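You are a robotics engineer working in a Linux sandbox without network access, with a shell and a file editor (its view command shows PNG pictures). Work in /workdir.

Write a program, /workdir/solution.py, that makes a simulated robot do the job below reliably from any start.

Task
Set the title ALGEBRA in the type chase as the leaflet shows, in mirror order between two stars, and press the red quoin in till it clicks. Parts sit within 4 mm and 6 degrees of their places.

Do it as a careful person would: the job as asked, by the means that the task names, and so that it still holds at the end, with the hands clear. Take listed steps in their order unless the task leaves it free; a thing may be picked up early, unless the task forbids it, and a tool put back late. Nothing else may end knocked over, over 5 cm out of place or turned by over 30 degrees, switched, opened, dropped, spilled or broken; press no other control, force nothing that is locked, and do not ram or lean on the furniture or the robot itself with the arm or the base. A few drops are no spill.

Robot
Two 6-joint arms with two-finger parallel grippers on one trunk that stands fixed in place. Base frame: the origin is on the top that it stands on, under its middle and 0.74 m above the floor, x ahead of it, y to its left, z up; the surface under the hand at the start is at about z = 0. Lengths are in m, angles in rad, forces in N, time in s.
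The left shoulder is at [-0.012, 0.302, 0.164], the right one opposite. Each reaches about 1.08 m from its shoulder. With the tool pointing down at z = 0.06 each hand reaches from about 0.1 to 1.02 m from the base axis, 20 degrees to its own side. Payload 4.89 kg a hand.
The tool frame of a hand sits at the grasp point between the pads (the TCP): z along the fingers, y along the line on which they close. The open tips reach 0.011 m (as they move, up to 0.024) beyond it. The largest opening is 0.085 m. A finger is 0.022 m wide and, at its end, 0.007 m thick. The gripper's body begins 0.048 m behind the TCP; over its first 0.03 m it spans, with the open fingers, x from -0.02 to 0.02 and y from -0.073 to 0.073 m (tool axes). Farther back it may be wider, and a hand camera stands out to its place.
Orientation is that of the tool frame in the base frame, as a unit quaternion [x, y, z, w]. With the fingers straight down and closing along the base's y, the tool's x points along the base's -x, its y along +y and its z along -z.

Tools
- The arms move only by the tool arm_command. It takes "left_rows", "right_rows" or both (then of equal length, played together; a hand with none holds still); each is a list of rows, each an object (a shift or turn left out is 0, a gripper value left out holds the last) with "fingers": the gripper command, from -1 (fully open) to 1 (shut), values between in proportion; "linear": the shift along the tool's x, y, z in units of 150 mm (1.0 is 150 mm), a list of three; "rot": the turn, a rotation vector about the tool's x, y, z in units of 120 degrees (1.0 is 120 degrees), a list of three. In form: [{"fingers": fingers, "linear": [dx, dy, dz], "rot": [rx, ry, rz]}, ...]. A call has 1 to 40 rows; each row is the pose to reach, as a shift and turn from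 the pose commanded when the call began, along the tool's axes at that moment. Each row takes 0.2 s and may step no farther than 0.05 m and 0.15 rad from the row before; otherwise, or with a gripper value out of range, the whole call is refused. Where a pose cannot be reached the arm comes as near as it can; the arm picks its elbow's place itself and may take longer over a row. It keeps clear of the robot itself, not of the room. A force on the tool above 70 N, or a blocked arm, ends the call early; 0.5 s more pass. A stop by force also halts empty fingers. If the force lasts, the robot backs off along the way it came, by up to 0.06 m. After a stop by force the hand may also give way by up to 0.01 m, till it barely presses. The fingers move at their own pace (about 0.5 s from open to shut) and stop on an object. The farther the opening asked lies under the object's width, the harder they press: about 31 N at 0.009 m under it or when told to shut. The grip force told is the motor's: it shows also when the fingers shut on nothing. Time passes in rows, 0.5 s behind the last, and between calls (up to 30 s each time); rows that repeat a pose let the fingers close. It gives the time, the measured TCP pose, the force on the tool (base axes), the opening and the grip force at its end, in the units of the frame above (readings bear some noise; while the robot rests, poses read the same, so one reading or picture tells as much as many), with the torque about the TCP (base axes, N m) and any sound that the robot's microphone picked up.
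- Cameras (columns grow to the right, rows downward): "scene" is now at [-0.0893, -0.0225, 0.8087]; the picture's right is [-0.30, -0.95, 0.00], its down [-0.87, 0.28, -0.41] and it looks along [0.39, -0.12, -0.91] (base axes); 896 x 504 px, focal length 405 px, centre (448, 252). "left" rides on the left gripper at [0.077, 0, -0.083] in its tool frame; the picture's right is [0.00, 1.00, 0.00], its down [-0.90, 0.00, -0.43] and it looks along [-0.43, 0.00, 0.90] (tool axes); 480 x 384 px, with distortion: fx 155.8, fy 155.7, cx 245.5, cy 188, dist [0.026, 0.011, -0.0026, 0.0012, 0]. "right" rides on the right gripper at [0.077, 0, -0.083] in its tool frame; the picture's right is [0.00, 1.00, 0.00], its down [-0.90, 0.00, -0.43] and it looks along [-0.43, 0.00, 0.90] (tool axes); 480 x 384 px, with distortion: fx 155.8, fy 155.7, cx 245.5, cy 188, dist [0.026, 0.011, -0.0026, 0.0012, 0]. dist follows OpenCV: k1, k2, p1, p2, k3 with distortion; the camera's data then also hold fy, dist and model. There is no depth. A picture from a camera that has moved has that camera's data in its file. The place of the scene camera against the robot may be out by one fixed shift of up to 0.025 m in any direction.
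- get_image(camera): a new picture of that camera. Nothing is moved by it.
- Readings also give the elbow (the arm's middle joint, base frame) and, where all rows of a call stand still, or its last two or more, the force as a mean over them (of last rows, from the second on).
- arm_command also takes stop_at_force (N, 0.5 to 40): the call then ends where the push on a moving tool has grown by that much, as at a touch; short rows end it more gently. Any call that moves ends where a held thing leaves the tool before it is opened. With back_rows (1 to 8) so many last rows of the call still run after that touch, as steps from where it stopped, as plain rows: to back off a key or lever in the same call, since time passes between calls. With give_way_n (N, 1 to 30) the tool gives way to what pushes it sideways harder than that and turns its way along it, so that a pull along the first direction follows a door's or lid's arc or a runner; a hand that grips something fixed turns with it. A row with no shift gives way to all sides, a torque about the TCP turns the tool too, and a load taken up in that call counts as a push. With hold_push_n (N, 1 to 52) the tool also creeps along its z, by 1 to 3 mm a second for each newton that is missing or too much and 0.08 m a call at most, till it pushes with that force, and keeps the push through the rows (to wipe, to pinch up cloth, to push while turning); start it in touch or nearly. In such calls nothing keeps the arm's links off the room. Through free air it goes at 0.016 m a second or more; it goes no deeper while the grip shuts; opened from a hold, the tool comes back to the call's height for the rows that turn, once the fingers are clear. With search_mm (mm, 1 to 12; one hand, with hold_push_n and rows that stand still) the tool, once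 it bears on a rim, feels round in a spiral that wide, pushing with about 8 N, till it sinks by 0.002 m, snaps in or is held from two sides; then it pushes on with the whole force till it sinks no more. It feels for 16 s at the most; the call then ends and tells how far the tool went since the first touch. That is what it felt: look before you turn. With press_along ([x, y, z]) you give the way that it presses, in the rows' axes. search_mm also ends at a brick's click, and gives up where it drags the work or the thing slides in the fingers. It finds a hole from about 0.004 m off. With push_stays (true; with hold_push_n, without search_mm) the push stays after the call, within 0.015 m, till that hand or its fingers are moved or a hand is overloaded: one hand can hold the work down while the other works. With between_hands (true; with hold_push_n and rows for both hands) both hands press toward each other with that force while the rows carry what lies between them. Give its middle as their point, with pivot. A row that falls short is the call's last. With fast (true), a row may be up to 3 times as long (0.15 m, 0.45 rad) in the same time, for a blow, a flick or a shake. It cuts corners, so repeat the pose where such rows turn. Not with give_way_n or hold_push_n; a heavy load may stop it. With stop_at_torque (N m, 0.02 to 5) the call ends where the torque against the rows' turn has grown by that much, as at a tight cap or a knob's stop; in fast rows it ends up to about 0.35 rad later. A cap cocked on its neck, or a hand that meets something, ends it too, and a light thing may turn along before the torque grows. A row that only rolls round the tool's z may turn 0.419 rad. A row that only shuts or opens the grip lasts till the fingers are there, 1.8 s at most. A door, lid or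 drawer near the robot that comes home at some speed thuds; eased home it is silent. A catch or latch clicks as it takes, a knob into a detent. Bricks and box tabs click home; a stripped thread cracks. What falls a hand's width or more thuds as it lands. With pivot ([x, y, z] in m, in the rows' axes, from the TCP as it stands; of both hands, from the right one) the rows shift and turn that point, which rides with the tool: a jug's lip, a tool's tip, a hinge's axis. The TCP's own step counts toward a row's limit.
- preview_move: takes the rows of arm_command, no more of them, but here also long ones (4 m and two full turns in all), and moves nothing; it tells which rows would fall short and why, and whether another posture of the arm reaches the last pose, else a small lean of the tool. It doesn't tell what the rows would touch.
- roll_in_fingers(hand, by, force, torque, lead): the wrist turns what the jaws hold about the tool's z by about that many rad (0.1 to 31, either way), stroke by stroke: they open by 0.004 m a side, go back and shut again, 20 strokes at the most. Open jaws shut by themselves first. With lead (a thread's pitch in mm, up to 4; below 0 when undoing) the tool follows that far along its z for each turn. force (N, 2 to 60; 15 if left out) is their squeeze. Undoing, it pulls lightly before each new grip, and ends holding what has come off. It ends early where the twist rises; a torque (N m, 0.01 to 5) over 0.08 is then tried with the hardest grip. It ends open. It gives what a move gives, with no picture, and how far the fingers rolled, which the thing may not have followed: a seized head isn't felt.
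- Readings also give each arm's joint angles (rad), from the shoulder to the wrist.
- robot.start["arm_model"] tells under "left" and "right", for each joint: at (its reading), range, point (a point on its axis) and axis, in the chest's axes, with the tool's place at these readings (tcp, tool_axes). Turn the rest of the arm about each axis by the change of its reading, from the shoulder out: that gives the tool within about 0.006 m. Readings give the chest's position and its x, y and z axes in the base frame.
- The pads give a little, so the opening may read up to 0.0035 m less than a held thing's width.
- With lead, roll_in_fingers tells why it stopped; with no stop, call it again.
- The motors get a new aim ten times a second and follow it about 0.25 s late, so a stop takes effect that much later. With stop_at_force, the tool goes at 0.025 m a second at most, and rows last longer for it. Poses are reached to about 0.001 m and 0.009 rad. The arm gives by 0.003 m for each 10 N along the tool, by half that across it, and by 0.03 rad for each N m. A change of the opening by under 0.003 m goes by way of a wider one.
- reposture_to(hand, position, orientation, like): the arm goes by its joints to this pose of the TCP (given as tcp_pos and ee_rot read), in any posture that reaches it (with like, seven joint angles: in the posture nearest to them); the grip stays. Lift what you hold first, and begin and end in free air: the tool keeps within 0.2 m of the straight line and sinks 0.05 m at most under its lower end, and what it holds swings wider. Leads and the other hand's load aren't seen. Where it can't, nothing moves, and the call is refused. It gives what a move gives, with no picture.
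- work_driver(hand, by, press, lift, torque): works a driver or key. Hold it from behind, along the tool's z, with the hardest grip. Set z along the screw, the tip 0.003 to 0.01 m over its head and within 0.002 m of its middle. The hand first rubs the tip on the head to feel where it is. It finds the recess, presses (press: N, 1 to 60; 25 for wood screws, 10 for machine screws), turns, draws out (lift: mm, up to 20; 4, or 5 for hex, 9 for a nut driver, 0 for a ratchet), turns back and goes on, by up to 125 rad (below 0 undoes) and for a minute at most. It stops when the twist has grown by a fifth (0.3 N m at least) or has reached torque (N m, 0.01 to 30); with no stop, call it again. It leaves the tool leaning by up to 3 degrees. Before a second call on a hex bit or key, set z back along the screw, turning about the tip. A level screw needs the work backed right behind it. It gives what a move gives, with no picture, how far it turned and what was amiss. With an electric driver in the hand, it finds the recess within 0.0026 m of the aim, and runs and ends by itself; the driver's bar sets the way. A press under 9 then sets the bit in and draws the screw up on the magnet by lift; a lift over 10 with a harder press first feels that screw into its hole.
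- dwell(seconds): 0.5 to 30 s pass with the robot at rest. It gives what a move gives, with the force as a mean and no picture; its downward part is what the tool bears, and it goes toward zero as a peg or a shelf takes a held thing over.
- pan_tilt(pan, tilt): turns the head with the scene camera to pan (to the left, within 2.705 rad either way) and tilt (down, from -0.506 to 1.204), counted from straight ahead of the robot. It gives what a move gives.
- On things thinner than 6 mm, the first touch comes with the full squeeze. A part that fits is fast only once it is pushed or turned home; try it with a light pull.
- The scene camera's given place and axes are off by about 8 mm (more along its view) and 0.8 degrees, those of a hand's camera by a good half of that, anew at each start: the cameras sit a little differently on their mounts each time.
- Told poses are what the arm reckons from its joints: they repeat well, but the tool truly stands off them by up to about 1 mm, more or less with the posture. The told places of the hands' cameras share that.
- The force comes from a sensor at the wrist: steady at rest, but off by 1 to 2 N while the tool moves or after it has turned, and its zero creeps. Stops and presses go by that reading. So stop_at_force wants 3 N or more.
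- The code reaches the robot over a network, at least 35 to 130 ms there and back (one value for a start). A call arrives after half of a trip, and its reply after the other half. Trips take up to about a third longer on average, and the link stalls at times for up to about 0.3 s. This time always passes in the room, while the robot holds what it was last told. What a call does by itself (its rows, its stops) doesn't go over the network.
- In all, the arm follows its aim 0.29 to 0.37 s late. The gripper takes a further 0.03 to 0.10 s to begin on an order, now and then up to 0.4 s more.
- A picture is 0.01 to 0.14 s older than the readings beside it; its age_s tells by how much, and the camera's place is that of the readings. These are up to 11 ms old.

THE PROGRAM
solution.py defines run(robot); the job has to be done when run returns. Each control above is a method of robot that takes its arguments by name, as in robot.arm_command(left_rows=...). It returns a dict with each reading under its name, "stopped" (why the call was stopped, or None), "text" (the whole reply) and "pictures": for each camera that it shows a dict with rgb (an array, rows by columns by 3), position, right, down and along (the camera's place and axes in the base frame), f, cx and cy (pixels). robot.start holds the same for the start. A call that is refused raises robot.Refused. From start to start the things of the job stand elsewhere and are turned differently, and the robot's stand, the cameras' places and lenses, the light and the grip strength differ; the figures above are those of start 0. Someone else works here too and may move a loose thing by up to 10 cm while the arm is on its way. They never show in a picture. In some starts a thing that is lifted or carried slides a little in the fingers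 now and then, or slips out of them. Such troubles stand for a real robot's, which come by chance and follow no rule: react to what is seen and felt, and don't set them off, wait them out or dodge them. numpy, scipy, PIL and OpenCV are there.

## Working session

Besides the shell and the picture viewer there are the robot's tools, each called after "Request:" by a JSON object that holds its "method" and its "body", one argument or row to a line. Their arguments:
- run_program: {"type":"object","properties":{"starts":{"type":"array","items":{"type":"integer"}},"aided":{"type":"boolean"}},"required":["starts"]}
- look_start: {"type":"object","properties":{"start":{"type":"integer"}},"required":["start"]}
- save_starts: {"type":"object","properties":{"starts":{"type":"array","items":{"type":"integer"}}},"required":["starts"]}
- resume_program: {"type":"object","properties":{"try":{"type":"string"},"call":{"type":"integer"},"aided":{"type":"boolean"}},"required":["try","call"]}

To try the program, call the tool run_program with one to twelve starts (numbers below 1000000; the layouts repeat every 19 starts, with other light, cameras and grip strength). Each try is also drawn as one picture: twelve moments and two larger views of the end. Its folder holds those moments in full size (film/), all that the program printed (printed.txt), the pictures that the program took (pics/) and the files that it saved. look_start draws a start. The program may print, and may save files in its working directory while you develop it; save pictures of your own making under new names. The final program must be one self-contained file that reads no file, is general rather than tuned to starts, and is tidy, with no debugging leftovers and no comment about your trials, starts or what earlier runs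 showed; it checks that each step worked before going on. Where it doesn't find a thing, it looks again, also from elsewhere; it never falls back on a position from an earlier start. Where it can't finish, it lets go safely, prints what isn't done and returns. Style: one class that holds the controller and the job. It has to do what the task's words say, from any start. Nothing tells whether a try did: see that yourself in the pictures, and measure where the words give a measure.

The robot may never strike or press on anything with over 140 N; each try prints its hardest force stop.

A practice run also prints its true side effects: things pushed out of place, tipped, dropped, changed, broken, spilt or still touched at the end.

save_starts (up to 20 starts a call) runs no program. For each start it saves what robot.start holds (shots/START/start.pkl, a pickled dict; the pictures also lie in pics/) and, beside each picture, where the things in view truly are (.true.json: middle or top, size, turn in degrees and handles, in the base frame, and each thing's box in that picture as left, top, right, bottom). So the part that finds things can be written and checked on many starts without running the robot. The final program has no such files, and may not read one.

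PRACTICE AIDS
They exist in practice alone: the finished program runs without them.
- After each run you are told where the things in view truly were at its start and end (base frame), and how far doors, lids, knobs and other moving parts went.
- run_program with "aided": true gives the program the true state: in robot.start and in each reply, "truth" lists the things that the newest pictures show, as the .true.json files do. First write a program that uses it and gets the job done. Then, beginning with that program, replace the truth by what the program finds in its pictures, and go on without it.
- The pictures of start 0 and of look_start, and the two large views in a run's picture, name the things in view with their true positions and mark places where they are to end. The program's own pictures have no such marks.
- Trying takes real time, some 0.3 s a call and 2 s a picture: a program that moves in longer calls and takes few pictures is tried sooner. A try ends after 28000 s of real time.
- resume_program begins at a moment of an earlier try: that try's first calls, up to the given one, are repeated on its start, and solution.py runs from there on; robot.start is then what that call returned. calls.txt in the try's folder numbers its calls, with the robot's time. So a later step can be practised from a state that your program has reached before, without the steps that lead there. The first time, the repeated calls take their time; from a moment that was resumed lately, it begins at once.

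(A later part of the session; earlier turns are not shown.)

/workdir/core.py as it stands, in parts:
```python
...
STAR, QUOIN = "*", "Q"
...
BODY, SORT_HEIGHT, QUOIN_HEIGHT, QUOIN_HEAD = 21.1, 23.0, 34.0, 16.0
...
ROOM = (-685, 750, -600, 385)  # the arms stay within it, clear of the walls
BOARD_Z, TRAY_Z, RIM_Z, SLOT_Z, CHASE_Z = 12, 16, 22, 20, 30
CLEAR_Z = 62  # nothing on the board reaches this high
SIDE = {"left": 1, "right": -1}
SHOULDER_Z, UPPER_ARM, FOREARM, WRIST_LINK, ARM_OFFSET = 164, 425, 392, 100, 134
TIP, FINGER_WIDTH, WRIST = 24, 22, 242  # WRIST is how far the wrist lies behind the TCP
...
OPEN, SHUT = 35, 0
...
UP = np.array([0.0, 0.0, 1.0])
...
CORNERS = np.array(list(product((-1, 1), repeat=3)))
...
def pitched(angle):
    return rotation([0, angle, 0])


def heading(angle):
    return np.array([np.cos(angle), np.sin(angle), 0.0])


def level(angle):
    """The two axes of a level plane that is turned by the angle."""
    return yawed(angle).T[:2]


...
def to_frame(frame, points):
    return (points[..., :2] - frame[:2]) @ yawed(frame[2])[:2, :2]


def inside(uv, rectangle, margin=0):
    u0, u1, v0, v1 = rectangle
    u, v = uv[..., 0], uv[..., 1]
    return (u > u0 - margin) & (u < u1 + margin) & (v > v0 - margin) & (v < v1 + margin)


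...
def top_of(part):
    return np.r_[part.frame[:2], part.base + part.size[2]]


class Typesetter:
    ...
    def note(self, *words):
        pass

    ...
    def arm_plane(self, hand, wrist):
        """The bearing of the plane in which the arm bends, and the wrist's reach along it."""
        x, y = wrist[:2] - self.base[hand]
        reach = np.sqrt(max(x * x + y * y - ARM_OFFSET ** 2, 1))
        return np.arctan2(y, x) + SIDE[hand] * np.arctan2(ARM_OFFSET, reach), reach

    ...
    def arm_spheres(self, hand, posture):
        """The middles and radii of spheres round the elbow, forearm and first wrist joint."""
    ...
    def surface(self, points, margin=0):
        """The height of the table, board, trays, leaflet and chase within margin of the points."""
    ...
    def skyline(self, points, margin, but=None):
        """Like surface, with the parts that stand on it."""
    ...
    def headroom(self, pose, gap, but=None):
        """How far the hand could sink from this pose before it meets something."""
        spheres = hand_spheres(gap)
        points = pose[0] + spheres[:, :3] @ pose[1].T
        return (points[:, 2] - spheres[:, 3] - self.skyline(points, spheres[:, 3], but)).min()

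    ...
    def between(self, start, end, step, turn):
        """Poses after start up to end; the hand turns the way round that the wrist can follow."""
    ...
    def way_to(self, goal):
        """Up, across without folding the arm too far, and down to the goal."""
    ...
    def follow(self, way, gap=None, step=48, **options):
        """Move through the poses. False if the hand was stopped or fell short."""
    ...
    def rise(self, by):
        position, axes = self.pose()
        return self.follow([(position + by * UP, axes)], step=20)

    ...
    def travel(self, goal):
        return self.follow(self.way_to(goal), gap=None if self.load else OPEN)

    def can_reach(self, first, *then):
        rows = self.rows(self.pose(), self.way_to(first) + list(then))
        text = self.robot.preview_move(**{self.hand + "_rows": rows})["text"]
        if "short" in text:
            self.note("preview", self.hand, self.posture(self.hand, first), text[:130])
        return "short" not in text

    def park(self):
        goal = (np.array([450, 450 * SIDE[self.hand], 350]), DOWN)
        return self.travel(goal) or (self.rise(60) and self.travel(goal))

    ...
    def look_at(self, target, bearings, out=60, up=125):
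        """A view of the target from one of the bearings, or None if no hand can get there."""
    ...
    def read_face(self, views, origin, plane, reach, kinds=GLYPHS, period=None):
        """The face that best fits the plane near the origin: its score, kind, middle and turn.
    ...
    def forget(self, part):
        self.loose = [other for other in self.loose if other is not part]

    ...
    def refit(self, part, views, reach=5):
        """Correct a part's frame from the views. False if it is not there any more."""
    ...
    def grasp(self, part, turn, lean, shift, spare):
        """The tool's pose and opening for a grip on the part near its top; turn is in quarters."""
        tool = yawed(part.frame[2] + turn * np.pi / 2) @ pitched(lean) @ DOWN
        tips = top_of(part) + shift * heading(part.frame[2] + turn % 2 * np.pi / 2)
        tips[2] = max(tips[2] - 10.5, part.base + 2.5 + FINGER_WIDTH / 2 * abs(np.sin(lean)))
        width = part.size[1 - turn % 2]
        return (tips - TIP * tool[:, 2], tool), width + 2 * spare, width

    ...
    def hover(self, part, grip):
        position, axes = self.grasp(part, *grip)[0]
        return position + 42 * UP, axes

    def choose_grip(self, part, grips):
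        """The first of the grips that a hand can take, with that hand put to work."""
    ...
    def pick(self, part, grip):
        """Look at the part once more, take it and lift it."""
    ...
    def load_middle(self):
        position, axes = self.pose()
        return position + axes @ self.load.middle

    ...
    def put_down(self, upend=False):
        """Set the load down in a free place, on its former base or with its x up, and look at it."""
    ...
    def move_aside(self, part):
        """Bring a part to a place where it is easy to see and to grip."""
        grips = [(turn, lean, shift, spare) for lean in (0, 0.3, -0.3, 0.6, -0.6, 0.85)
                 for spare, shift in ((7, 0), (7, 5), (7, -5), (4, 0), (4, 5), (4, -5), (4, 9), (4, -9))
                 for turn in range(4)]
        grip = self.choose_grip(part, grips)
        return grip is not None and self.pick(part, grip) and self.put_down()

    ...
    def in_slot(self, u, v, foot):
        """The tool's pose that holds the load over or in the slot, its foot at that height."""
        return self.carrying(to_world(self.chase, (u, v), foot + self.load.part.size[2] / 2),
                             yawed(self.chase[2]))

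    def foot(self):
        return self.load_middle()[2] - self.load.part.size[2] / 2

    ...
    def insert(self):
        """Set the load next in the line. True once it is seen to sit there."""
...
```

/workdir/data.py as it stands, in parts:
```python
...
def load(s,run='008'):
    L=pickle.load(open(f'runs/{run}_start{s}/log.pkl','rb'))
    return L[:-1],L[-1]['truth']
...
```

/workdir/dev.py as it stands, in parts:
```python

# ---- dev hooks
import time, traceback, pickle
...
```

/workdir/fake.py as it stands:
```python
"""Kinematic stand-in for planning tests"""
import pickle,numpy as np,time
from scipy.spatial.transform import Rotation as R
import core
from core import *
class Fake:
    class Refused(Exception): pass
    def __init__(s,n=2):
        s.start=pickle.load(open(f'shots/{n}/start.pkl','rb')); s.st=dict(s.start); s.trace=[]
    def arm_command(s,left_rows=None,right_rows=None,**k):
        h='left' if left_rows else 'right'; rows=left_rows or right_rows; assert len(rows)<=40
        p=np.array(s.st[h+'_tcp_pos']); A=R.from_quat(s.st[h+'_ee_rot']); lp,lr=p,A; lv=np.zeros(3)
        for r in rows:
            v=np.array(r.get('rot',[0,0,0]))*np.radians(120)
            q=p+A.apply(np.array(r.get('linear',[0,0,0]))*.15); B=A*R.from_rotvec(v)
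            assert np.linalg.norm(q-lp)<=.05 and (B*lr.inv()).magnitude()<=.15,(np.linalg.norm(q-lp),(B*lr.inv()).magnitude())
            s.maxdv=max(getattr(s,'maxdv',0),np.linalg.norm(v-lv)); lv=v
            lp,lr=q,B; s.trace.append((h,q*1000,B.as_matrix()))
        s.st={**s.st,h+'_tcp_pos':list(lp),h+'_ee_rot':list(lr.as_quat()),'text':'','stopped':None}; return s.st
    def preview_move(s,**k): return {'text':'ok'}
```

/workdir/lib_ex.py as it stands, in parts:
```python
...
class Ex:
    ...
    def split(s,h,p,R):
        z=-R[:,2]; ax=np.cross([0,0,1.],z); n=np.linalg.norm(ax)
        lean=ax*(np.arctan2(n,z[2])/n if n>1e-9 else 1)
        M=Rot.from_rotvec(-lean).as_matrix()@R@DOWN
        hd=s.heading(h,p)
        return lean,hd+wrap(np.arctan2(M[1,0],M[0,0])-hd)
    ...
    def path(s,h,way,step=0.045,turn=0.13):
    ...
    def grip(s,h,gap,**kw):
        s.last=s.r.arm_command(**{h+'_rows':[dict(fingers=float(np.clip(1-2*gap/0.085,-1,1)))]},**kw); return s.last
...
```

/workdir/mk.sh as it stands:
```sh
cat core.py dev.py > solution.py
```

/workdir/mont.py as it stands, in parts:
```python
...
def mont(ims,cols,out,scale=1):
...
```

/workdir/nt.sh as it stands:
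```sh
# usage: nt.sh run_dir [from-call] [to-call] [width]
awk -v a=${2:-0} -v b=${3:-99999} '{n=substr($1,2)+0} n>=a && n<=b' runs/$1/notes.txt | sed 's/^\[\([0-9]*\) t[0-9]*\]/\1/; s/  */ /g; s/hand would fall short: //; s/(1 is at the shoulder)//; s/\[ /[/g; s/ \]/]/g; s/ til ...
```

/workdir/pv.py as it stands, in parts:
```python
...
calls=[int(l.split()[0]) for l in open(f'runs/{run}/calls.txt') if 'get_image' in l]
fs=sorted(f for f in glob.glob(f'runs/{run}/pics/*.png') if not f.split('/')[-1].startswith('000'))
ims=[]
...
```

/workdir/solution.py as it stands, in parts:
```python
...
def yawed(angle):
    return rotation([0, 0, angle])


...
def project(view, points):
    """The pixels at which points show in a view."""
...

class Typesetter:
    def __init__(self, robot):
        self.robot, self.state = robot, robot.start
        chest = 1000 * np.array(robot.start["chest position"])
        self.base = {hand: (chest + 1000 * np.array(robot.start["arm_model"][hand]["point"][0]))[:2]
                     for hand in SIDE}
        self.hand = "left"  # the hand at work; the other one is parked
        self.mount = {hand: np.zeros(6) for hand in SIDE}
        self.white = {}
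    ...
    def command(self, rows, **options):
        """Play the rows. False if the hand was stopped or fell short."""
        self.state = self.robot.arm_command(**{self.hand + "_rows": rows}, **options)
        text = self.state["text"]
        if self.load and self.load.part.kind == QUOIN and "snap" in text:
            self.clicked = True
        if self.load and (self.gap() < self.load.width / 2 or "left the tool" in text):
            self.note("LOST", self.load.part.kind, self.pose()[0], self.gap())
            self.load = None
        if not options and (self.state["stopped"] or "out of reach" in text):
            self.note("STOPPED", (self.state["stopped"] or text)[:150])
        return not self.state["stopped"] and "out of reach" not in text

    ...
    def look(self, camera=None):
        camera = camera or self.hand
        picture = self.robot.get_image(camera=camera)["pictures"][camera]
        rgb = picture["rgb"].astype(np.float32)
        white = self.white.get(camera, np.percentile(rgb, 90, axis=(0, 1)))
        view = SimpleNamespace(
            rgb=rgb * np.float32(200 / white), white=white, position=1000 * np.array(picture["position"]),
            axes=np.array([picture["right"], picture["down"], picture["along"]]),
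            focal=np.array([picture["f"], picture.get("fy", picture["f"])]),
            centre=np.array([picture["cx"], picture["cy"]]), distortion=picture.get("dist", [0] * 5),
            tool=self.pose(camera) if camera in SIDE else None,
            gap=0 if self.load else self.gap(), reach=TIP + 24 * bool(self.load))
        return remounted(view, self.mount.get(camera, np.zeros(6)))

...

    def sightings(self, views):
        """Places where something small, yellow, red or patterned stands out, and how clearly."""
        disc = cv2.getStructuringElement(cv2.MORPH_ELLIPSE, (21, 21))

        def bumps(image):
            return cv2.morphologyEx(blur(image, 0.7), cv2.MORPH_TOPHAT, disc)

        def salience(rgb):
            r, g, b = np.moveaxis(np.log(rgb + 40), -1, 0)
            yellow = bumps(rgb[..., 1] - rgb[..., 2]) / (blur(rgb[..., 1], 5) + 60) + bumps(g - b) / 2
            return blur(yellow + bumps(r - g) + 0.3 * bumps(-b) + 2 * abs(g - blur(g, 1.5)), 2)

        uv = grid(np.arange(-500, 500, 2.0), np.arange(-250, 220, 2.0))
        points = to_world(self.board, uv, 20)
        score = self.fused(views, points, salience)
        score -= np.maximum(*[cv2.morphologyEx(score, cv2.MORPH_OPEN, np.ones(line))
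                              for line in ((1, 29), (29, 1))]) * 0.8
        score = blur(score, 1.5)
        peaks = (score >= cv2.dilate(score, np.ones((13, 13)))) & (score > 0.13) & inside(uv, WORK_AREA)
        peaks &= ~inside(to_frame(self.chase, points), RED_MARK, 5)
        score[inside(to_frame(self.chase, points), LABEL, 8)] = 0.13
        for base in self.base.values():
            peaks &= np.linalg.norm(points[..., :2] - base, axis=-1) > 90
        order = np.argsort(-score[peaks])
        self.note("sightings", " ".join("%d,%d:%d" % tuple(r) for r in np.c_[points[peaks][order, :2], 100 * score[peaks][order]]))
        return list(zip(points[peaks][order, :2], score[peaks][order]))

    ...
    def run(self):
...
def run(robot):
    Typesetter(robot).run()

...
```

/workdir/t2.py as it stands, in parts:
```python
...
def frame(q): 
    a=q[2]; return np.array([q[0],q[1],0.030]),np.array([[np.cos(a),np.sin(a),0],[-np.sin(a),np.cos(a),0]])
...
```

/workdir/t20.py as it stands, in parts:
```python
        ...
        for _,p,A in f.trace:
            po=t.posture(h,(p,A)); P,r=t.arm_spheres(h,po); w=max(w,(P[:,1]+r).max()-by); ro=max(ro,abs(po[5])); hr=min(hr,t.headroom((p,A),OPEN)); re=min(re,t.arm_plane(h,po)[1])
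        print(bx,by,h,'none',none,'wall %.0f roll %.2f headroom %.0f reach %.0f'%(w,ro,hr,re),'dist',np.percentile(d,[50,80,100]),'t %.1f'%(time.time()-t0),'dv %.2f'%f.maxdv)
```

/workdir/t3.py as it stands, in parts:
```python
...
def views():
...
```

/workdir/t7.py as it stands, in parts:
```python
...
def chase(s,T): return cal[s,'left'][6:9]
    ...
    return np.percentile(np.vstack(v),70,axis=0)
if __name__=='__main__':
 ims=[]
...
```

```bash
cd /workdir; cat > rp.py <<'E'
"""Recorded runs: views (with the calibrated mounts) and truth by call number."""
import pickle,glob,cv2,numpy as np,os,importlib.util,sys
from types import SimpleNamespace
np.set_printoptions(suppress=True,precision=2,linewidth=200)
class Stop(Exception): pass
class Replay:
    class Refused(Exception): pass
    def __init__(s,run,until=10**9):
        s.log=pickle.load(open(f'runs/{run}/rec.pkl','rb')); s.start=s.log[0][2]; s.n=0; s.until=until
        fs=sorted(f for f in glob.glob(f'runs/{run}/pics/*.png') if not os.path.basename(f).startswith('000'))
        s.files=dict(zip([i for i,l in enumerate(s.log) if l[0]=='get_image'],fs))
    def reply(s,n):
        out=s.log[n][2]
        if n in s.files:
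            c=s.log[n][1]['camera']; out={**out,'pictures':{c:{**out['pictures'][c],'rgb':cv2.imread(s.files[n])[...,::-1]}}}
        return out
    def __getattr__(s,name):
        def g(**k):
            s.n+=1
            if s.n>s.until or s.n>=len(s.log): raise Stop
            assert s.log[s.n][0]==name,(s.n,name,s.log[s.n][0]); return s.reply(s.n)
        return g
def controller(run,until):
    """the run's own code, replayed up to a call"""
    src=open(f'runs/{run}/solution.py').read().split('# ---- dev hooks')[0]; g={'__name__':'old'}; exec(src,g)
    r=Replay(run,until); t=g['Typesetter'](r)
    try: t.run()
    except Stop: pass
    return t,r
def setup(run):
    import core
    f=f'runs/{run}/cal.pkl'
    if not os.path.exists(f):
        n=next(int(l[1:].split()[0]) for l in open(f'runs/{run}/notes.txt') if 'sightings' in l)
        t,r=controller(run,n); pickle.dump((t.mount,t.white,t.chase,t.board),open(f,'wb'))
    r=Replay(run); t=core.Typesetter(r); t.mount,t.white,t.chase,t.board=pickle.load(open(f,'rb'))
    def view(n,held=False):
        n=max(k for k in r.files if k<=n); r.n=n-1; t.hand=r.log[n][1]['camera']
        t.state=next(l[2] for l in r.log[n::-1] if l[0] in('arm_command','start')); t.load=held or None
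        v=t.look(); t.load=None; v.truth=[x for x in r.log[n][2].get('truth') or [] if x['name'].startswith(('brass','star','quoin'))]; v.n=n; return v
    return t,r,view
def crop(v,P,half=22,z=6):
    import core
    c=core.project(v,np.array(P,float)); M=np.array([[z,0,z*(half-c[0])],[0,z,z*(half-c[1])]])
    return cv2.warpAffine(np.clip(v.rgb,0,255).astype(np.uint8),M,(2*half*z,2*half*z),flags=cv2.INTER_CUBIC),lambda X:(core.project(v,X)-c+half)*z
def draw(v,box,half=22,z=6):
    import core
    mid=np.r_[box[:2],box[6]+box[5]/2]; im,f=crop(v,mid,half,z); C=f(mid+core.CORNERS*box[3:6]/2@core.yawed(box[2]).T)
    for i,j in core.EDGES: cv2.line(im,tuple(C[i].round().astype(int)),tuple(C[j].round().astype(int)),(0,255,255),1)
    cv2.putText(im,str(v.n),(2,12),0,0.4,(0,255,0),1)
    return im
E
cat > t22.py <<'E'
from rp import *; from mont import mont; from core import *
ims=[]
t,r,view=setup('013_start4'); ns=sorted(r.files)
for n in [k for k in ns if 112<k<126]+[k for k in ns if 250<k<276]: ims.append(draw(view(n),np.array([184.5,389.5,np.radians(76+12),23,21.1,16.4,0]),26,4))
t,r,view=setup('013_start3'); ns=sorted(r.files)
for n in [k for k in ns if 126<k<133]+[472]:
    ims.append(draw(view(n),np.array([241.4,-244.7,np.radians(-17),13.9,21.1,16,34]),26,4))
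print([x for x in view(472).truth if 'quoin' in x['name']])
mont(ims,5,'v/a.png')
E
python t22.py
```

```text
Traceback (most recent call last):
  File "/workdir/t22.py", line 4, in <module>
    for n in [k for k in ns if 112<k<126]+[k for k in ns if 250<k<276]: ims.append(draw(view(n),np.array([184.5,389.5,np.radians(76+12),23,21.1,16.4,0]),26,4))
                                                                                   ~~~~^^^^^^^^^^^^^^^^^^^^^^^^^^^^^^^^^^^^^^^^^^^^^^^^^^^^^^^^^^^^^^^^^^^^^^^
  File "/workdir/rp.py", line 49, in draw
    for i,j in core.EDGES: cv2.line(im,tuple(C[i].round().astype(int)),tuple(C[j].round().astype(int)),(0,255,255),1)
                           ~~~~~~~~^^^^^^^^^^^^^^^^^^^^^^^^^^^^^^^^^^^^^^^^^^^^^^^^^^^^^^^^^^^^^^^^^^^^^^^^^^^^^^^^^^
cv2.error: OpenCV(4.12.0) :-1: error: (-5:Bad argument) in function 'line'
> Overload resolution failed:
>  - Can't parse 'pt1'. Sequence item with index 0 has a wrong type
>  - Can't parse 'pt1'. Sequence item with index 0 has a wrong type
```

View /workdir/v/a.png

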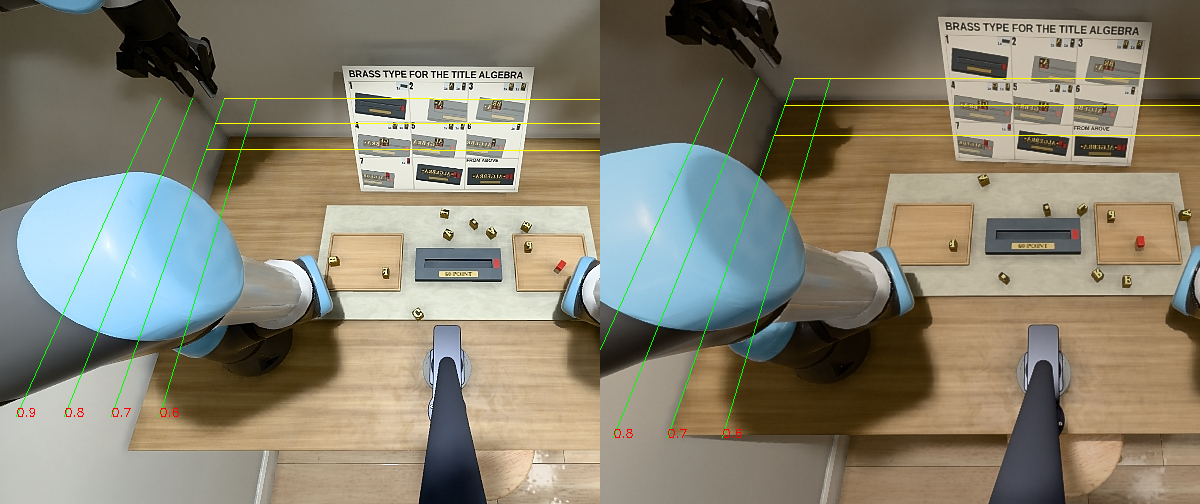

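```bash
cd /workdir; sed -i 's/tuple(C\[i\].round().astype(int)),tuple(C\[j\].round().astype(int))/tuple(map(int,C[i].clip(-9999,9999).round())),tuple(map(int,C[j].clip(-9999,9999).round()))/' rp.py; python t22.py
```

```text
[{'name': 'quoin', 'centre': [0.242, -0.245, 0.033], 'size': [0.014, 0.021, 0.034], 'yaw': -17.0, 'tilt': 0, 'foot_top_z': [0.016, 0.05]}]
```

View /workdir/v/a.png

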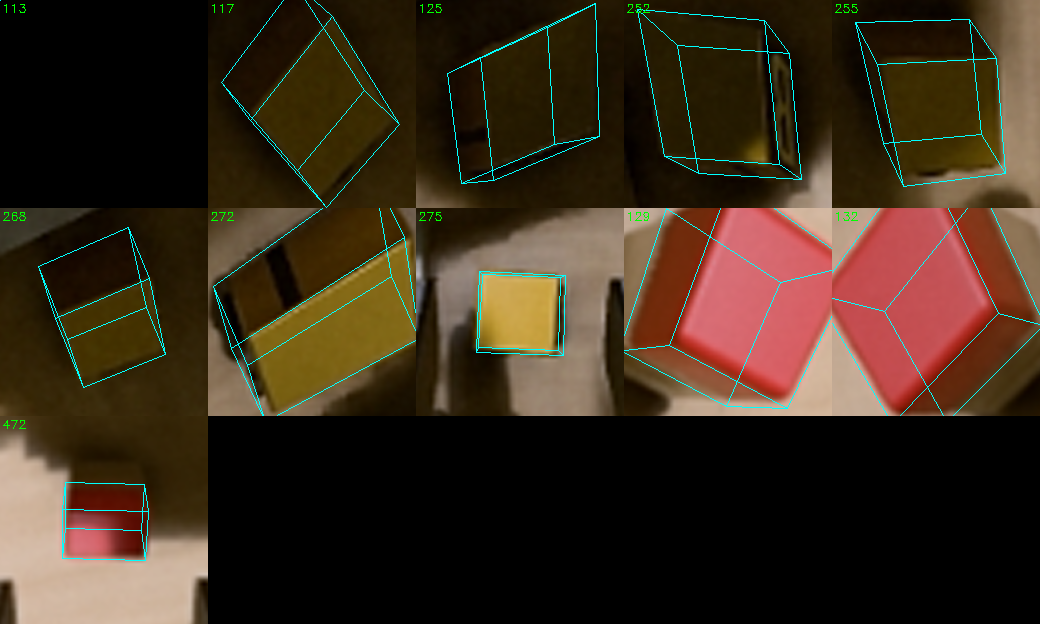

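```bash
cd /workdir; cat > ed.py <<'E'
class Ed:
    def __init__(s,f='core.py'): s.f=f; s.s=open(f).read()
    def cut(s,a,b,new):
        i=s.s.index(a); j=s.s.index(b,i); s.s=s.s[:i]+new+s.s[j:]
    def rep(s,a,b,n=1):
        assert s.s.count(a)>=1,a
        s.s=s.s.replace(a,b) if n==0 else s.s.replace(a,b,n)
    def save(s): open(s.f,'w').write(s.s)
E
python - <<'E'
from ed import Ed
e=Ed()
e.rep('''def hand_spheres(gap):
    """The hand as spheres (x, y, z, radius) in its tool frame."""
    fingers = [(x, side * (gap / 2 + y), z, 2) for x, y, z, side in
               product(np.linspace(-11, 11, 5), (-2, 2.5, 7), (TIP, 12, 0, -12), (-1, 1))]''','''@cache
def hand_spheres(gap):
    """The hand as spheres (x, y, z, radius) in its tool frame."""
    fingers = [(x, side * (gap / 2 + y), z, 0) for x, y, z, side in
               product(np.linspace(-11, 11, 5), (0, 3.5, 7), (TIP, 12, 0, -12), (-1, 1))]''')
e.rep("from itertools","from functools import cache\nfrom itertools")
e.rep('''def make_part(''','''def backed(pose, by):
    """The pose drawn back along the fingers."""
    return pose[0] - by * pose[1][:, 2], pose[1]


def make_part(''')
e.cut('    def arm_spheres(','    def surface(','''    def spheres(self, hand, pose):
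        """The middles and radii of spheres round the elbow (two), the wrist (three) and the hand."""
        posture = self.posture(hand, pose)
        bearing, reach = self.arm_plane(hand, posture)
        joint = np.array([reach, 0, posture[2] - SHOULDER_Z]) - WRIST_LINK * pitched(posture[3])[:, 0]
        span = np.linalg.norm(joint)
        cosine = (UPPER_ARM ** 2 + span ** 2 - FOREARM ** 2) / (2 * UPPER_ARM * span)
        elbow = pitched(-np.arccos(np.clip(cosine, -1, 1))) @ joint * UPPER_ARM / span
        inward = np.array([0, -SIDE[hand] * ARM_OFFSET, 0])
        arm = np.array([elbow, elbow + inward, (elbow + 2 * joint) / 3, joint, joint + inward])
        arm = arm @ yawed(bearing).T + np.r_[self.base[hand], SHOULDER_Z]
        tool = hand_spheres(OPEN)
        return np.vstack([arm, pose[0] + tool[:, :3] @ pose[1].T]), np.r_[70, 70, 45, 54, 54, tool[:, 3]]

    def is_cramped(self, hand, pose, margin):
        """Whether the arm is folded so far that the hand nears its shoulder or the elbow a wall."""
        points, radii = self.spheres(hand, pose)
        bearing = self.arm_plane(hand, self.posture(hand, pose))[0]
        x, y, z = ((points[3:] - np.r_[self.base[hand], SHOULDER_Z]) @ yawed(bearing)).T
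        shoulder = np.linalg.norm([x, y + SIDE[hand] * np.clip(-SIDE[hand] * y, 0, 143), z], axis=0)
        column = np.linalg.norm([x, y, np.maximum(z - 23, 0)], axis=0)
        if (np.minimum(shoulder, column) - radii[3:]).min() < 81 + margin:
            return True
        return self.board is not None and not inside(to_frame(self.board, points[:2]), ROOM, -70 - margin).all()

    def suits_arm(self, hand, pose):
        """Whether the arm can take this pose within its joints' ranges, clear of itself and the room."""
        posture = self.posture(hand, pose)
        other = self.base["right" if hand == "left" else "left"]
        if not (150 < self.arm_plane(hand, posture)[1] < 820 and abs(posture[5]) < 2.9
                and min(np.linalg.norm(point[:2] - other) for point in (pose[0], posture)) > 270):
            return False
        points, radii = (values[2:5] for values in self.spheres(hand, pose))
        return (inside(to_frame(self.board, np.vstack([points, posture[:3]])), ROOM, -65).all()
                and (points[:, 2] - radii > np.maximum(self.surface(points, radii), CLEAR_Z)).all()
                and not self.is_cramped(hand, pose, 10))

''')
e.cut('    def headroom(','    # ---- Moving','''    def headroom(self, pose, gap, but=None, margin=2.5):
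        """How far the hand could sink from this pose before it meets something."""
        spheres = hand_spheres(round(gap))
        points, radii = pose[0] + spheres[:, :3] @ pose[1].T, spheres[:, 3]
        return (points[:, 2] - radii - self.skyline(points, radii + margin, but)).min()

    def lifted(self, pose):
        """The pose, raised till the arm, the hand and its load pass over everything."""
        points, radii = self.spheres(self.hand, pose)
        if self.load:
            corners = self.load.middle + CORNERS * self.load.part.size / 2 @ self.load.axes.T
            points, radii = np.vstack([points, pose[0] + corners @ pose[1].T]), np.r_[radii, np.zeros(8)]
        floor = np.maximum(self.surface(points, radii + 5), CLEAR_Z)
        return pose[0] + max(0, (floor + radii - points[:, 2]).max()) * UP, pose[1]

    def cleared(self, pose, margin):
        """The lifted pose, moved out from the arm's base as far as is needed."""
        pose = self.lifted(pose)
        for _ in range(25):
            if not self.is_cramped(self.hand, pose, margin):
                break
            pose = pose[0] + 8 * heading(self.arm_plane(self.hand, self.posture(self.hand, pose))[0]), pose[1]
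        return self.lifted(pose)

''')
e.cut('    def way_to(','    @staticmethod','''    def way_to(self, goal):
        """Up, across without folding the arm too far, and down to the goal."""
        start = self.pose()
        first, last = self.cleared(start, 8), self.cleared(goal, 8)
        way = [first] * 2 if np.linalg.norm(first[0] - start[0]) > 5 else []
        way += [self.cleared(pose, 25) for pose in self.between(first, last, 85, 0.36)[:-1]] + [last]
        return way + [last, goal] * bool(np.linalg.norm(last[0] - goal[0]) > 0)

''')
e.rep('''    def lower(self''','''    def withdraw(self):
        """Lift the hand a little and draw it back along its fingers."""
        position, axes = self.pose()
        raised = (position + 8 * UP, axes)
        self.follow([raised, backed(raised, 36)], step=18)

    def lower(self''')
e.rep("(self.headroom(pose, gap, part) > 0 and self.suits_arm(hand, pose)\n                and self.suits_arm(hand, self.hover(part, grip)))",
      "all(self.headroom(p, gap, part) > 1.5 and self.suits_arm(hand, p) for p in (pose, backed(pose, HOVER)))")
e.cut('    def hover(','    def choose_grip(','')
e.rep("if self.can_reach(self.hover(part, grip), self.grasp(part, *grip)[0]):","pose = self.grasp(part, *grip)[0]\n                    if self.can_reach(backed(pose, HOVER), pose):")
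e.rep("OPEN, SHUT = 35, 0\n","OPEN, SHUT = 35, 0\nHOVER = 44  # the hand takes a last look at a part from this far behind its grip\n")
e.rep("if not self.travel(self.hover(part, grip)):","if not self.travel(backed(self.grasp(part, *grip)[0], HOVER)):")
e.rep('''        view = self.look()
        if not self.refit(part, [view]) or not (part.upright or self.refit(part, part.views[-2:] + [view])):
            self.forget(part)
            return False
''','''        if not self.still_there(part, self.look()):
            self.forget(part)
            return False
''')
e.rep('''    # ---- Handling
''','''    def still_there(self, part, view):
        """Correct a part's frame with a new view; an outline is fitted together with earlier ones."""
        if shows_face(part):
            return self.refit(part, [view])
        return self.refit(deepcopy(part), [view]) and self.refit(part, part.views[-3:] + [view])

    # ---- Handling
''')
e.rep("from functools","from copy import deepcopy\nfrom functools")
e.rep("        if part.upright and part.kind != QUOIN:\n            face = self.read_face(views, top_of(part), level(part","        if shows_face(part):\n            face = self.read_face(views, top_of(part), level(part")
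e.rep('''def middle_of(''','''def shows_face(part):
    return part.upright and part.kind != QUOIN


def middle_of(''')
e.rep("if self.headroom(pose, gap, part) < -1:","if self.headroom(pose, gap, part, 0) < 0:")
e.rep("self.follow([(pose[0] + 22 * UP, pose[1])], gap=gap)","self.follow([backed(pose, 20)], gap=gap)")
e.rep("                return self.rise(42) and self.load is not None","                self.withdraw()\n                return self.load is not None")
e.rep("self.rise(42)","self.withdraw()",0)
e.rep("and self.headroom(pose, self.load.width + 10) > -0.5]","and self.headroom(pose, self.load.width + 10) > 1]")
e.rep("if brass > 0.45:","if brass > 0.38:")
e.rep("found, frame = score > 0.4, box[:3]","found, frame = score > 0.33, box[:3]")
e.cut('''        across, along = iter((0.6''','    def insert(','''        across, along = iter((0.6, -0.6, 1.2, -1.2, 1.8, -1.8)), iter((1.5, 3))
        v, shift, height = 0, 0, SLOT_Z + SORT_HEIGHT + 5
        while v is not None and shift is not None:
            self.follow([self.in_slot(u + shift, v, height)])
            if self.load:
                self.lower(self.in_slot(u + shift, v, SLOT_Z - 2), 4)
            if not self.load:
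                break
            self.note("enter", shift, v, to_frame(self.chase, self.load_middle()) - (u, 0), self.foot(),
                      self.state[self.hand + "_ft_force"], self.state[self.hand + "_wrist_torque"])
            if self.foot() < CHASE_Z - 1.5:
                return True
            if self.foot() < SLOT_Z + SORT_HEIGHT - 3:
                v = next(across, None)
            else:
                shift = next(along, None)
            height = self.foot() + 3
            self.rise(3)
            if not self.load:
                break
        return False

''')
e.rep("        self.follow([self.in_slot(entry, 0, SLOT_Z + SORT_HEIGHT + 5)])\n","")
e.rep("if self.travel(self.lifted(above)) and self.load:","if self.travel(self.lifted(above)) and self.load:")
e.save()
E
cat > t23.py <<'E'
from fake import *
np.set_printoptions(suppress=True,precision=2,linewidth=200)
f=Fake(2); t=Typesetter(f)
t.board=np.array([257,-27,-np.pi/2]); t.chase=t.board-[20,0,0]
for t.hand in SIDE: t.park()
t.can_reach=lambda *a:True; t.pick=lambda p,g:print(t.hand[0],np.round(g,2),end=' ') ; t.look=lambda:1
for xy,size,base,by in (((170,-396),(23,17,21.1),0,-27),((185,390),(23,21.1,16.4),0,23),((160,-410),(23,21.1,14.3),0,-27),((160,410),(23,21.1,14.3),0,-77),((152,312),(12.4,21.1,23),12,-27),((125,250),(12.4,21.1,23),12,-77)):
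    t.board[1]=t.chase[1]=by; print(xy)
    for yaw in range(0,90,11):
        p=make_part(None,(*xy,np.radians(yaw)),size,base,False); t.loose=[p]; t.pick=lambda p,g:(print(t.hand[0],np.round(g,2),end=' '),0)[1]; t0=time.time()
        t.move_aside(p) is False and print('NONE',end=' ')
    print()
    t0=time.time(); print([int(bool(t.look_at(middle_of(p),[b]))) for b in np.arange(8)*np.pi/4],[int(bool(t.look_at(middle_of(p),[b],105,115))) for b in np.arange(8)*np.pi/4],round(time.time()-t0,1))
E
python t23.py; sed -i 's/P,r=t.arm_spheres(h,po)/P,r=t.spheres(h,(p,A))/; /^for h in SIDE:$/,+1d' t20.py; python t20.py
```

```text
(170, -396)
r [ 2.  -0.6  0.   7. ] r [ 2.  -0.6  0.   7. ] r [ 2.  -0.6  0.   7. ] r [0.  0.6 9.  4. ] r [0.  0.6 5.  7. ] r [0.  0.6 5.  7. ] r [ 3.    0.85 -9.    4.  ] r [ 1.  -0.6  0.   7. ] r [ 1.  -0.6  0.   7. ] 
[1, 1, 1, 0, 0, 0, 1, 1] [1, 1, 1, 1, 0, 0, 1, 1] 1.0
(185, 390)
l [0.  0.6 9.  4. ] l [ 2.  -0.6 -5.   4. ] l [0.   0.85 0.   7.  ] l [3.  0.6 5.  7. ] l [3.  0.6 5.  4. ] l [3.  0.6 9.  4. ] l [ 1.  -0.6  9.   4. ] l [ 1.  -0.6  5.   4. ] l [ 3.   0.6 -9.   4. ] 
[1, 1, 1, 0, 0, 1, 1, 1] [1, 1, 1, 0, 0, 1, 1, 1] 0.9
(160, -410)
r [ 2.  -0.6  0.   7. ] r [ 2.  -0.6  0.   7. ] r [ 2.  -0.6  5.   7. ] r [ 2.  -0.6  9.   4. ] NONE NONE NONE r [ 1.  -0.6 -5.   7. ] r [ 1.  -0.6 -5.   7. ] 
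[1, 1, 1, 0, 0, 0, 1, 1] [1, 1, 1, 1, 0, 0, 1, 1] 1.4
(160, 410)
l [ 2.  -0.6  0.   7. ] l [ 2.  -0.6  5.   7. ] l [ 2.  -0.6  9.   4. ] NONE NONE l [ 3.    0.85 -9.    4.  ] l [ 1.  -0.6 -5.   7. ] l [ 1.  -0.6 -5.   7. ] l [ 1.  -0.6  0.   7. ] 
[1, 1, 1, 0, 0, 0, 1, 1] [1, 1, 0, 0, 0, 0, 1, 1] 0.9
(152, 312)
l [3.  0.6 0.  7. ] l [3.  0.6 0.  7. ] l [3.  0.6 0.  7. ] l [3.  0.6 0.  7. ] l [ 1.  -0.3 -9.   4. ] l [ 1.  -0.3 -9.   4. ] l [ 1.  -0.3 -9.   4. ] l [2.  0.6 0.  7. ] l [2.  0.6 0.  7. ] 
[1, 1, 0, 0, 0, 1, 1, 1] [1, 1, 0, 0, 0, 1, 1, 1] 1.0
(125, 250)
l [3.  0.6 0.  7. ] l [3.  0.6 0.  7. ] l [3.  0.6 0.  7. ] l [3.  0.6 0.  7. ] l [ 3.   0.3 -9.   4. ] l [2.  0.6 0.  7. ] l [2.  0.6 0.  7. ] l [2.  0.6 0.  7. ] l [2.  0.6 0.  7. ] 
[1, 1, 0, 0, 0, 1, 1, 1] [1, 1, 0, 0, 1, 1, 1, 1] 1.0
257 -77 left none 0 wall 672 roll 2.37 headroom 19 reach 200 dist [138.65 138.65 138.65] t 3.2 dv 0.13
257 -77 right none 0 wall 48 roll 2.38 headroom 5 reach 168 dist [138.65 138.65 173.32] t 3.6 dv 0.13
257 -27 left none 0 wall 660 roll 2.03 headroom 16 reach 168 dist [138.65 138.65 138.65] t 2.4 dv 0.13
257 -27 right none 0 wall 4 roll 2.52 headroom 37 reach 164 dist [138.65 138.65 138.65] t 2.2 dv 0.13
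357 -77 left none 0 wall 662 roll 2.45 headroom 29 reach 225 dist [138.65 138.65 138.65] t 2.4 dv 0.13
357 -77 right none 0 wall 37 roll 1.76 headroom 30 reach 161 dist [138.65 138.65 138.65] t 2.2 dv 0.13
307 23 left none 0 wall 562 roll 2.47 headroom 16 reach 151 dist [138.65 138.65 138.65] t 3.5 dv 0.13
307 23 right none 0 wall 32 roll 1.41 headroom 29 reach 198 dist [138.65 138.65 138.65] t 3.0 dv 0.13
```

```bash
cd /workdir; python - <<'E'
from ed import Ed
e=Ed()
e.cut("        grips = [(turn, lean, shift, spare) for lean in (0, 0.3","        grip = self.choose_grip(part, grips)\n        return grip is not None and self.pick(part, grip) and self.put_down()",
'''        grips = sorted(product(range(4), (0, 0.3, -0.3, 0.6, -0.6, 0.8, -0.8, 1.0), (0, 5, -5, 9, -9), (7, 4)),
                       key=lambda grip: 10 * abs(grip[1]) + abs(grip[2]) - grip[3])
''')
e.rep("self.note(\"STOPPED\", (self.state[\"stopped\"] or text)[:150])","self.note(\"STOPPED\", (self.state[\"stopped\"] or text[max(0,text.find('out of reach')-40):])[:150])")
e.save()
E
python t23.py | cut -c1-200 | grep -c NONE; sh mk.sh
```

```text
2
```

Request:
{"method": "run_program", "body": {
  "starts": [4,2,5,10],
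  "aided": true
}}

```text
start 4: the program ran to its end; ended at 818 s after 535 calls; force stops 0; side effects: none; picture: runs/015_start4/film.png
truly, at the start (base frame, m): star ornament middle [0.351, -0.006, 0.024], turned 108.0 degrees; brass a letter middle [0.336, -0.311, 0.024], turned 0.0 degrees; brass r letter middle [0.196, -0.111, 0.024], turned 126.0 degrees; brass b letter middle [0.185, 0.39, 0.008], turned 166.0 degrees; brass e letter middle [0.182, -0.17, 0.024], turned 89.0 degrees; brass g letter middle [0.195, 0.307, 0.024], turned -16.0 degrees; brass l letter middle [0.351, -0.085, 0.024], turned 42.0 degrees; brass a letter middle [0.43, 0.139, 0.024], turned 31.0 degrees; star ornament middle [0.19, 0.082, 0.024], turned 142.0 degrees; quoin middle [0.263, -0.202, 0.033], turned -90.0 degrees; leaflet middle [0.586, -0.001, 0.133], turned -93.0 degrees; brass f letter middle [0.263, 0.193, 0.028], turned -90.0 degrees; cream work board middle [0.307, 0.023, 0.011], turned -90.0 degrees; type chase middle [0.287, 0.023, 0.021], turned -90.0 degrees; brass p letter middle [0.331, -0.147, 0.028], turned -92.0 degrees
truly, at the end (base frame, m): star ornament middle [0.287, -0.034, 0.032], turned -90.0 degrees; brass a letter middle [0.287, -0.019, 0.032], turned -90.0 degrees; brass r letter middle [0.287, 0.064, 0.032], turned -90.0 degrees; brass b letter middle [0.287, 0.047, 0.032], turned -90.0 degrees; brass e letter middle [0.287, 0.032, 0.032], turned -90.0 degrees; brass g letter middle [0.287, 0.014, 0.032], turned -90.0 degrees; brass l letter middle [0.287, -0.002, 0.032], turned -90.0 degrees; brass a letter middle [0.287, 0.082, 0.032], turned -90.0 degrees; star ornament middle [0.287, 0.097, 0.032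], turned -90.0 degrees; quoin middle [0.287, -0.05, 0.037], turned 90.0 degrees; yellow duster middle [0.464, -0.643, 0.024], its own corners [[0.371, -0.615, 0.007], [0.405, -0.665, 0.006], [0.515, -0.721, 0.006], [0.47, -0.542, 0.016]], 25% lying open; rag tray middle [0.337, -0.632, 0.007], turned -90.0 degrees; blue paste cloth middle [0.232, -0.62, 0.027], its own corners [[0.294, -0.62, 0.015], [0.252, -0.696, 0.006], [0.301, -0.654, 0.006], [0.192, -0.529, 0.001]], 20% lying open
Done: the line is set and the quoin has clicked.
calls 535 pics 136 t 818 cpu 44

start 2: the program ran to its end; ended at 1313 s after 939 calls; force stops 0; side effects: none; picture: runs/015_start2/film.png
truly, at the start (base frame, m): star ornament middle [0.346, -0.067, 0.024], turned 127.0 degrees; brass a letter middle [0.321, -0.11, 0.024], turned 124.0 degrees; brass b letter middle [0.242, 0.268, 0.028], turned -170.0 degrees; brass e letter middle [0.339, -0.198, 0.024], turned 144.0 degrees; brass g letter middle [0.116, 0.065, 0.024], turned 126.0 degrees; brass l letter middle [0.376, 0.006, 0.024], turned 169.0 degrees; brass a letter middle [0.316, -0.003, 0.024], turned -33.0 degrees; star ornament middle [0.152, 0.312, 0.024], turned -55.0 degrees; quoin middle [0.227, -0.265, 0.033], turned 50.0 degrees; leaflet middle [0.551, 0.02, 0.133], turned -90.0 degrees
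truly, at the end (base frame, m): star ornament middle [0.157, 0.032, 0.024], turned 67.0 degrees; brass a letter middle [0.321, -0.11, 0.024], turned 124.0 degrees; brass r letter middle [0.358, -0.308, 0.023], turned 90.0 degrees; brass b letter middle [0.242, 0.268, 0.028], turned -170.0 degrees; brass e letter middle [0.339, -0.198, 0.024], turned 144.0 degrees; brass g letter middle [0.116, 0.065, 0.024], turned 126.0 degrees; brass l letter middle [0.376, 0.006, 0.024], turned 169.0 degrees; brass a letter middle [0.237, 0.031, 0.032], turned -90.0 degrees; star ornament middle [0.237, 0.047, 0.032], turned -90.0 degrees; quoin middle [0.227, -0.265, 0.033], turned 50.0 degrees; yellow duster middle [0.413, -0.693, 0.024], its own corners [[0.32, -0.665, 0.007], [0.354, -0.715, 0.006], [0.465, -0.772, 0.006], [0.42, -0.592, 0.016]], 25% lying open; brass p letter middle [0.281, -0.197, 0.028], turned -92.0 degrees; rag tray middle [0.287, -0.682, 0.007], turned -90.0 degrees
Not done: still to be set: R B E G L A * Q
calls 939 pics 228 t 1313 cpu 77

start 5: the program ran to its end; ended at 701 s after 492 calls; force stops 0; side effects: none; picture: runs/015_start5/film.png
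truly, at the start (base frame, m): star ornament middle [0.265, -0.093, 0.024], turned -93.0 degrees; brass a letter middle [0.219, -0.034, 0.024], turned -62.0 degrees; brass r letter middle [0.461, -0.119, 0.024], turned -60.0 degrees; brass b letter middle [0.439, -0.083, 0.024], turned -82.0 degrees; brass e letter middle [0.282, -0.4, 0.012], turned -1.0 degrees; brass g letter middle [0.472, 0.09, 0.024], turned 56.0 degrees; brass l letter middle [0.447, 0.338, 0.007], turned -121.0 degrees; brass a letter middle [0.357, 0.329, 0.012], turned 92.0 degrees; star ornament middle [0.426, 0.02, 0.024], turned -169.0 degrees; quoin middle [0.347, -0.201, 0.033], turned -4.0 degrees; leaflet middle [0.628, -0.07, 0.133], turned -91.0 degrees; brass f letter middle [0.313, 0.143, 0.028], turned -90.0 degrees; brass p letter middle [0.381, -0.197, 0.028], turned -92.0 degrees; type chase middle [0.337, -0.027, 0.021], turned -90.0 degrees; cream work board middle [0.357, -0.027, 0.011], turned -90.0 degrees
truly, at the end (base frame, m): star ornament middle [0.337, 0.047, 0.032], turned -90.0 degrees; brass a letter middle [0.337, 0.032, 0.032], turned -90.0 degrees; brass r letter middle [0.337, 0.014, 0.032], turned -90.0 degrees; brass b letter middle [0.337, -0.003, 0.032], turned -90.0 degrees; brass e letter middle [0.337, -0.018, 0.032], turned -90.0 degrees; brass g letter middle [0.337, -0.036, 0.032], turned -90.0 degrees; brass l letter middle [0.337, -0.052, 0.032], turned -90.0 degrees; brass a letter middle [0.337, -0.069, 0.032], turned -90.0 degrees; star ornament middle [0.337, -0.084, 0.032], turned -90.0 degrees; quoin middle [0.337, -0.1, 0.037], turned -90.0 degrees; yellow duster middle [0.514, -0.693, 0.024], its own corners [[0.421, -0.665,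 0.007], [0.455, -0.715, 0.006], [0.565, -0.771, 0.006], [0.52, -0.592, 0.016]], 25% lying open; brass p letter middle [0.381, -0.197, 0.028], turned -92.0 degrees; rag tray middle [0.387, -0.682, 0.007], turned -90.0 degrees; blue paste cloth middle [0.282, -0.67, 0.027], its own corners [[0.344, -0.67, 0.015], [0.302, -0.746, 0.006], [0.351, -0.704, 0.006], [0.242, -0.579, 0.001]], 20% lying open
Done: the line is set and the quoin has clicked.
calls 492 pics 124 t 701 cpu 38

start 10: the program ran to its end; ended at 725 s after 475 calls; force stops 0; side effects: none; picture: runs/015_start10/film.png
truly, at the start (base frame, m): star ornament middle [0.2, -0.231, 0.024], turned 106.0 degrees; brass a letter middle [0.218, 0.03, 0.024], turned -179.0 degrees; brass r letter middle [0.41, 0.048, 0.024], turned 27.0 degrees; brass b letter middle [0.281, 0.299, 0.024], turned 96.0 degrees; brass e letter middle [0.38, -0.15, 0.024], turned 4.0 degrees; brass g letter middle [0.296, 0.351, 0.012], turned 176.0 degrees; brass l letter middle [0.422, 0.241, 0.024], turned -154.0 degrees; brass a letter middle [0.358, 0.335, 0.009], turned -6.0 degrees; star ornament middle [0.388, -0.067, 0.024], turned -57.0 degrees; quoin middle [0.32, -0.271, 0.033], turned -173.0 degrees; leaflet middle [0.576, -0.012, 0.133], turned -89.0 degrees; brass p letter middle [0.331, -0.197, 0.028], turned -92.0 degrees; brass f letter middle [0.263, 0.143, 0.028], turned -90.0 degrees; cream work board middle [0.307, -0.027, 0.011], turned -90.0 degrees; type chase middle [0.287, -0.027, 0.021], turned -90.0 degrees
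truly, at the end (base frame, m): star ornament middle [0.287, -0.086, 0.032], turned -90.0 degrees; brass a letter middle [0.287, 0.032, 0.032], turned -90.0 degrees; brass r letter middle [0.287, 0.014, 0.032], turned -90.0 degrees; brass b letter middle [0.287, -0.003, 0.032], turned -90.0 degrees; brass e letter middle [0.287, -0.019, 0.032], turned -90.0 degrees; brass g letter middle [0.287, -0.036, 0.032], turned -90.0 degrees; brass l letter middle [0.287, -0.053, 0.032], turned -90.0 degrees; brass a letter middle [0.287, -0.071, 0.032], turned -90.0 degrees; star ornament middle [0.287, 0.047, 0.032], turned -90.0 degrees; quoin middle [0.287, -0.1, 0.037], turned 90.0 degrees; yellow duster middle [0.464, -0.693, 0.024], its own corners [[0.371, -0.665, 0.007], [0.405, -0.715, 0.006], [0.515, -0.771, 0.006], [0.47, -0.592, 0.016]], 25% lying open; brass p letter middle [0.331, -0.197, 0.028], turned -92.0 degrees; rag tray middle [0.337, -0.682, 0.007], turned -90.0 degrees; blue paste cloth middle [0.232, -0.67, 0.027], its own corners [[0.294, -0.67, 0.015], [0.252, -0.746, 0.006], [0.301, -0.704, 0.006], [0.192, -0.579, 0.001]], 20% lying open
Done: the line is set and the quoin has clicked.
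calls 475 pics 116 t 725 cpu 35
```

```bash
cd /workdir; sh nt.sh 015_start2 185 560 170 | grep -v -E "track|slid| sits|enter|true [A-Z*] off.* yaw -?[0-2]$|sightings|refind" | head -60
```

```text
190 nick -1 0.89 0.45
191 PICK left * [153.11 311.96 5.32] (0.0, 0.6, 0.0, 7.0)
196 gripped 21.20 21.10 [-0.35 -0.44 -0.41]
198 put down [277. 193. 16.] False
200 put at [0.18 0.33 0.56]
212 nick -1 0.75 0.22
213 PICK right * [375.65 -128.8 2.25] (0.0, 0.0, 5.8, 7.0)
219 gripped 21.20 21.10 [0.05 0.33 0.2]
223 SETBACK 2
224 put down [157. 33. 12.] False
227 put at [0.59 0.22 -0.09]
263 nick -1 0.90 -0.01
266 nick 1 0.89 0.34
267 PICK left * [278.43 193.26 5.88] (0.0, 0.0, 5.8, 7.0)
272 gripped 21.20 21.10 [0.17 -0.31 -0.1]
275 refit * 0.71 [1.22 2.19 14.26] | true * off [-1.1 -0.8 0.1] yaw -14
282 PICK left A [316.96 -3.26 5.72] (0.0, 0.0, 3.0, 7.0)
287 gripped 21.20 21.10 [0.03 -0.13 0.3]
290 refit A 0.76 [0.71 0.95 2.95] | true A off [-0.4 0.7 0.3] yaw -3
300 side 80.94 L 0.23 [-3.42 5.56 3.18]
303 side 260.94 R 0.91 [-0.62 -1.11 0.]
303 refit R 0.50 [0.12 0.04 -4.04] | true R off [-0.1 -0.9 0.4] yaw 93 tilt 90
304 PICK right R [170.15 -395.13 4.48] (3.0, -0.6, 0.0, 7.0)
307 refit R 0.62 [-1.31 0.07 3.96] | true R off [1.2 -0.9 0.4] yaw 89 tilt 90
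307 refit R 0.52 [0.07 -0.08 0.03] | true R off [-0.2 -0.8 0.4] yaw 93 tilt 90
310 gripped 23.00 23.00 [0.58 -0.03 0.29]
312 put down [357. -307. 12.] False
314 put at [0.45 0.15 -0.14]
322 face [357. -307.] L 0.24 [365.04 -296.96 35.] 67.12
322 boxes 0.20 [351.7 -300.8 2.53 13.9 21.1 16. 30.] 0.69 [356.75 -306.31 0.91 21.1 17. 23. 12.] | None true R off [0.2 -0.7 -0.5] yaw 83 tilt 90
325 side 51.99 R 0.87 [-1.76 -1.99 -0.03]
325 refit R 0.64 [0.06 -0.25 -5.21] | true R off [0.2 -0.4 0.4] yaw 88 tilt 90
326 PICK right R [356.81 -306.56 0.82] (0.0, 0.0, 0.0, 7.0)
329 refit R 0.68 [-2.07 2.31 -8.29] | true R off [2.3 -2.7 0.4] yaw 97 tilt 90
329 refit R 0.62 [0.16 0.26 0.01] | true R off [0. -0.7 0.4] yaw 88 tilt 90
332 gripped 17.30 17.00 [-0.07 0.1 -0.4]
334 put down [357. -307. 12.] False
336 put at [0.13 -0.5 0.]
344 face [357. -307.] L 0.53 [354.22 -298.81 35.] 86.65
344 boxes 0.25 [348.96 -306.25 1.67 13.9 21.1 16. 30.] 0.83 [356.01 -305.94 0.13 21.1 13. 23. 12.] | None true R off [-0. -1.1 -0.5] yaw 82 tilt 90
347 side 187.58 A 0.31 [2.59 -2.52 3.5]
350 side 97.58 L 0.60 [-2.66 -5.13 4.52]
353 side 277.58 * 0.43 [5.45 -5.49 5.01]
354 PICK right None [356.01 -305.94 0.13] (0.0, 0.0, 0.0, 7.0)
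356 refit None 0.91 [0.04 -1.61 -13.79] | true R off [-0. 0.5 -0.5] yaw 96 tilt 90
356 refit None 0.75 [0.3 -0.79 -9.37] | true R off [-0.3 -0.3 -0.5] yaw 92 tilt 90
359 gripped 16.90 13.00 [0.19 -0.17 -0.4]
361 put down [357. -307. 12.] False
363 put at [0.56 0. 0.1]
371 face [357. -307.] L 0.48 [361.78 -299.71 35.] 92.29
371 boxes 0.24 [350.4 -306.16 1.66 13.9 21.1 16. 30.] 0.80 [357.41 -306.85 0.12 21.1 17. 23. 12.] | None true R off [0.6 -0.1 -0.5] yaw 83 tilt 90
374 side 186.96 L 0.33 [6.3 3.75 3.04]
377 side 96.96 G 0.51 [5.3 -5.07 0.38]
380 side 276.96 * 0.41 [5.22 -3.1 4.91]
381 PICK right None [357.41 -306.85 0.12] (0.0, 0.0, 0.0, 7.0)
383 refit None 0.92 [0.14 0.09 -7.76] | true R off [0.5 -0.2 -0.5] yaw 91 tilt 90
383 refit None 0.71 [0.41 -0.47 -8.16] | true R off [0.2 0.3 -0.5] yaw 91 tilt 90
386 gripped 16.90 17.00 [0.49 0.43 0.]
388 put down [357. -307. 12.] False
390 put at [0.62 -0.1 -0.]
```

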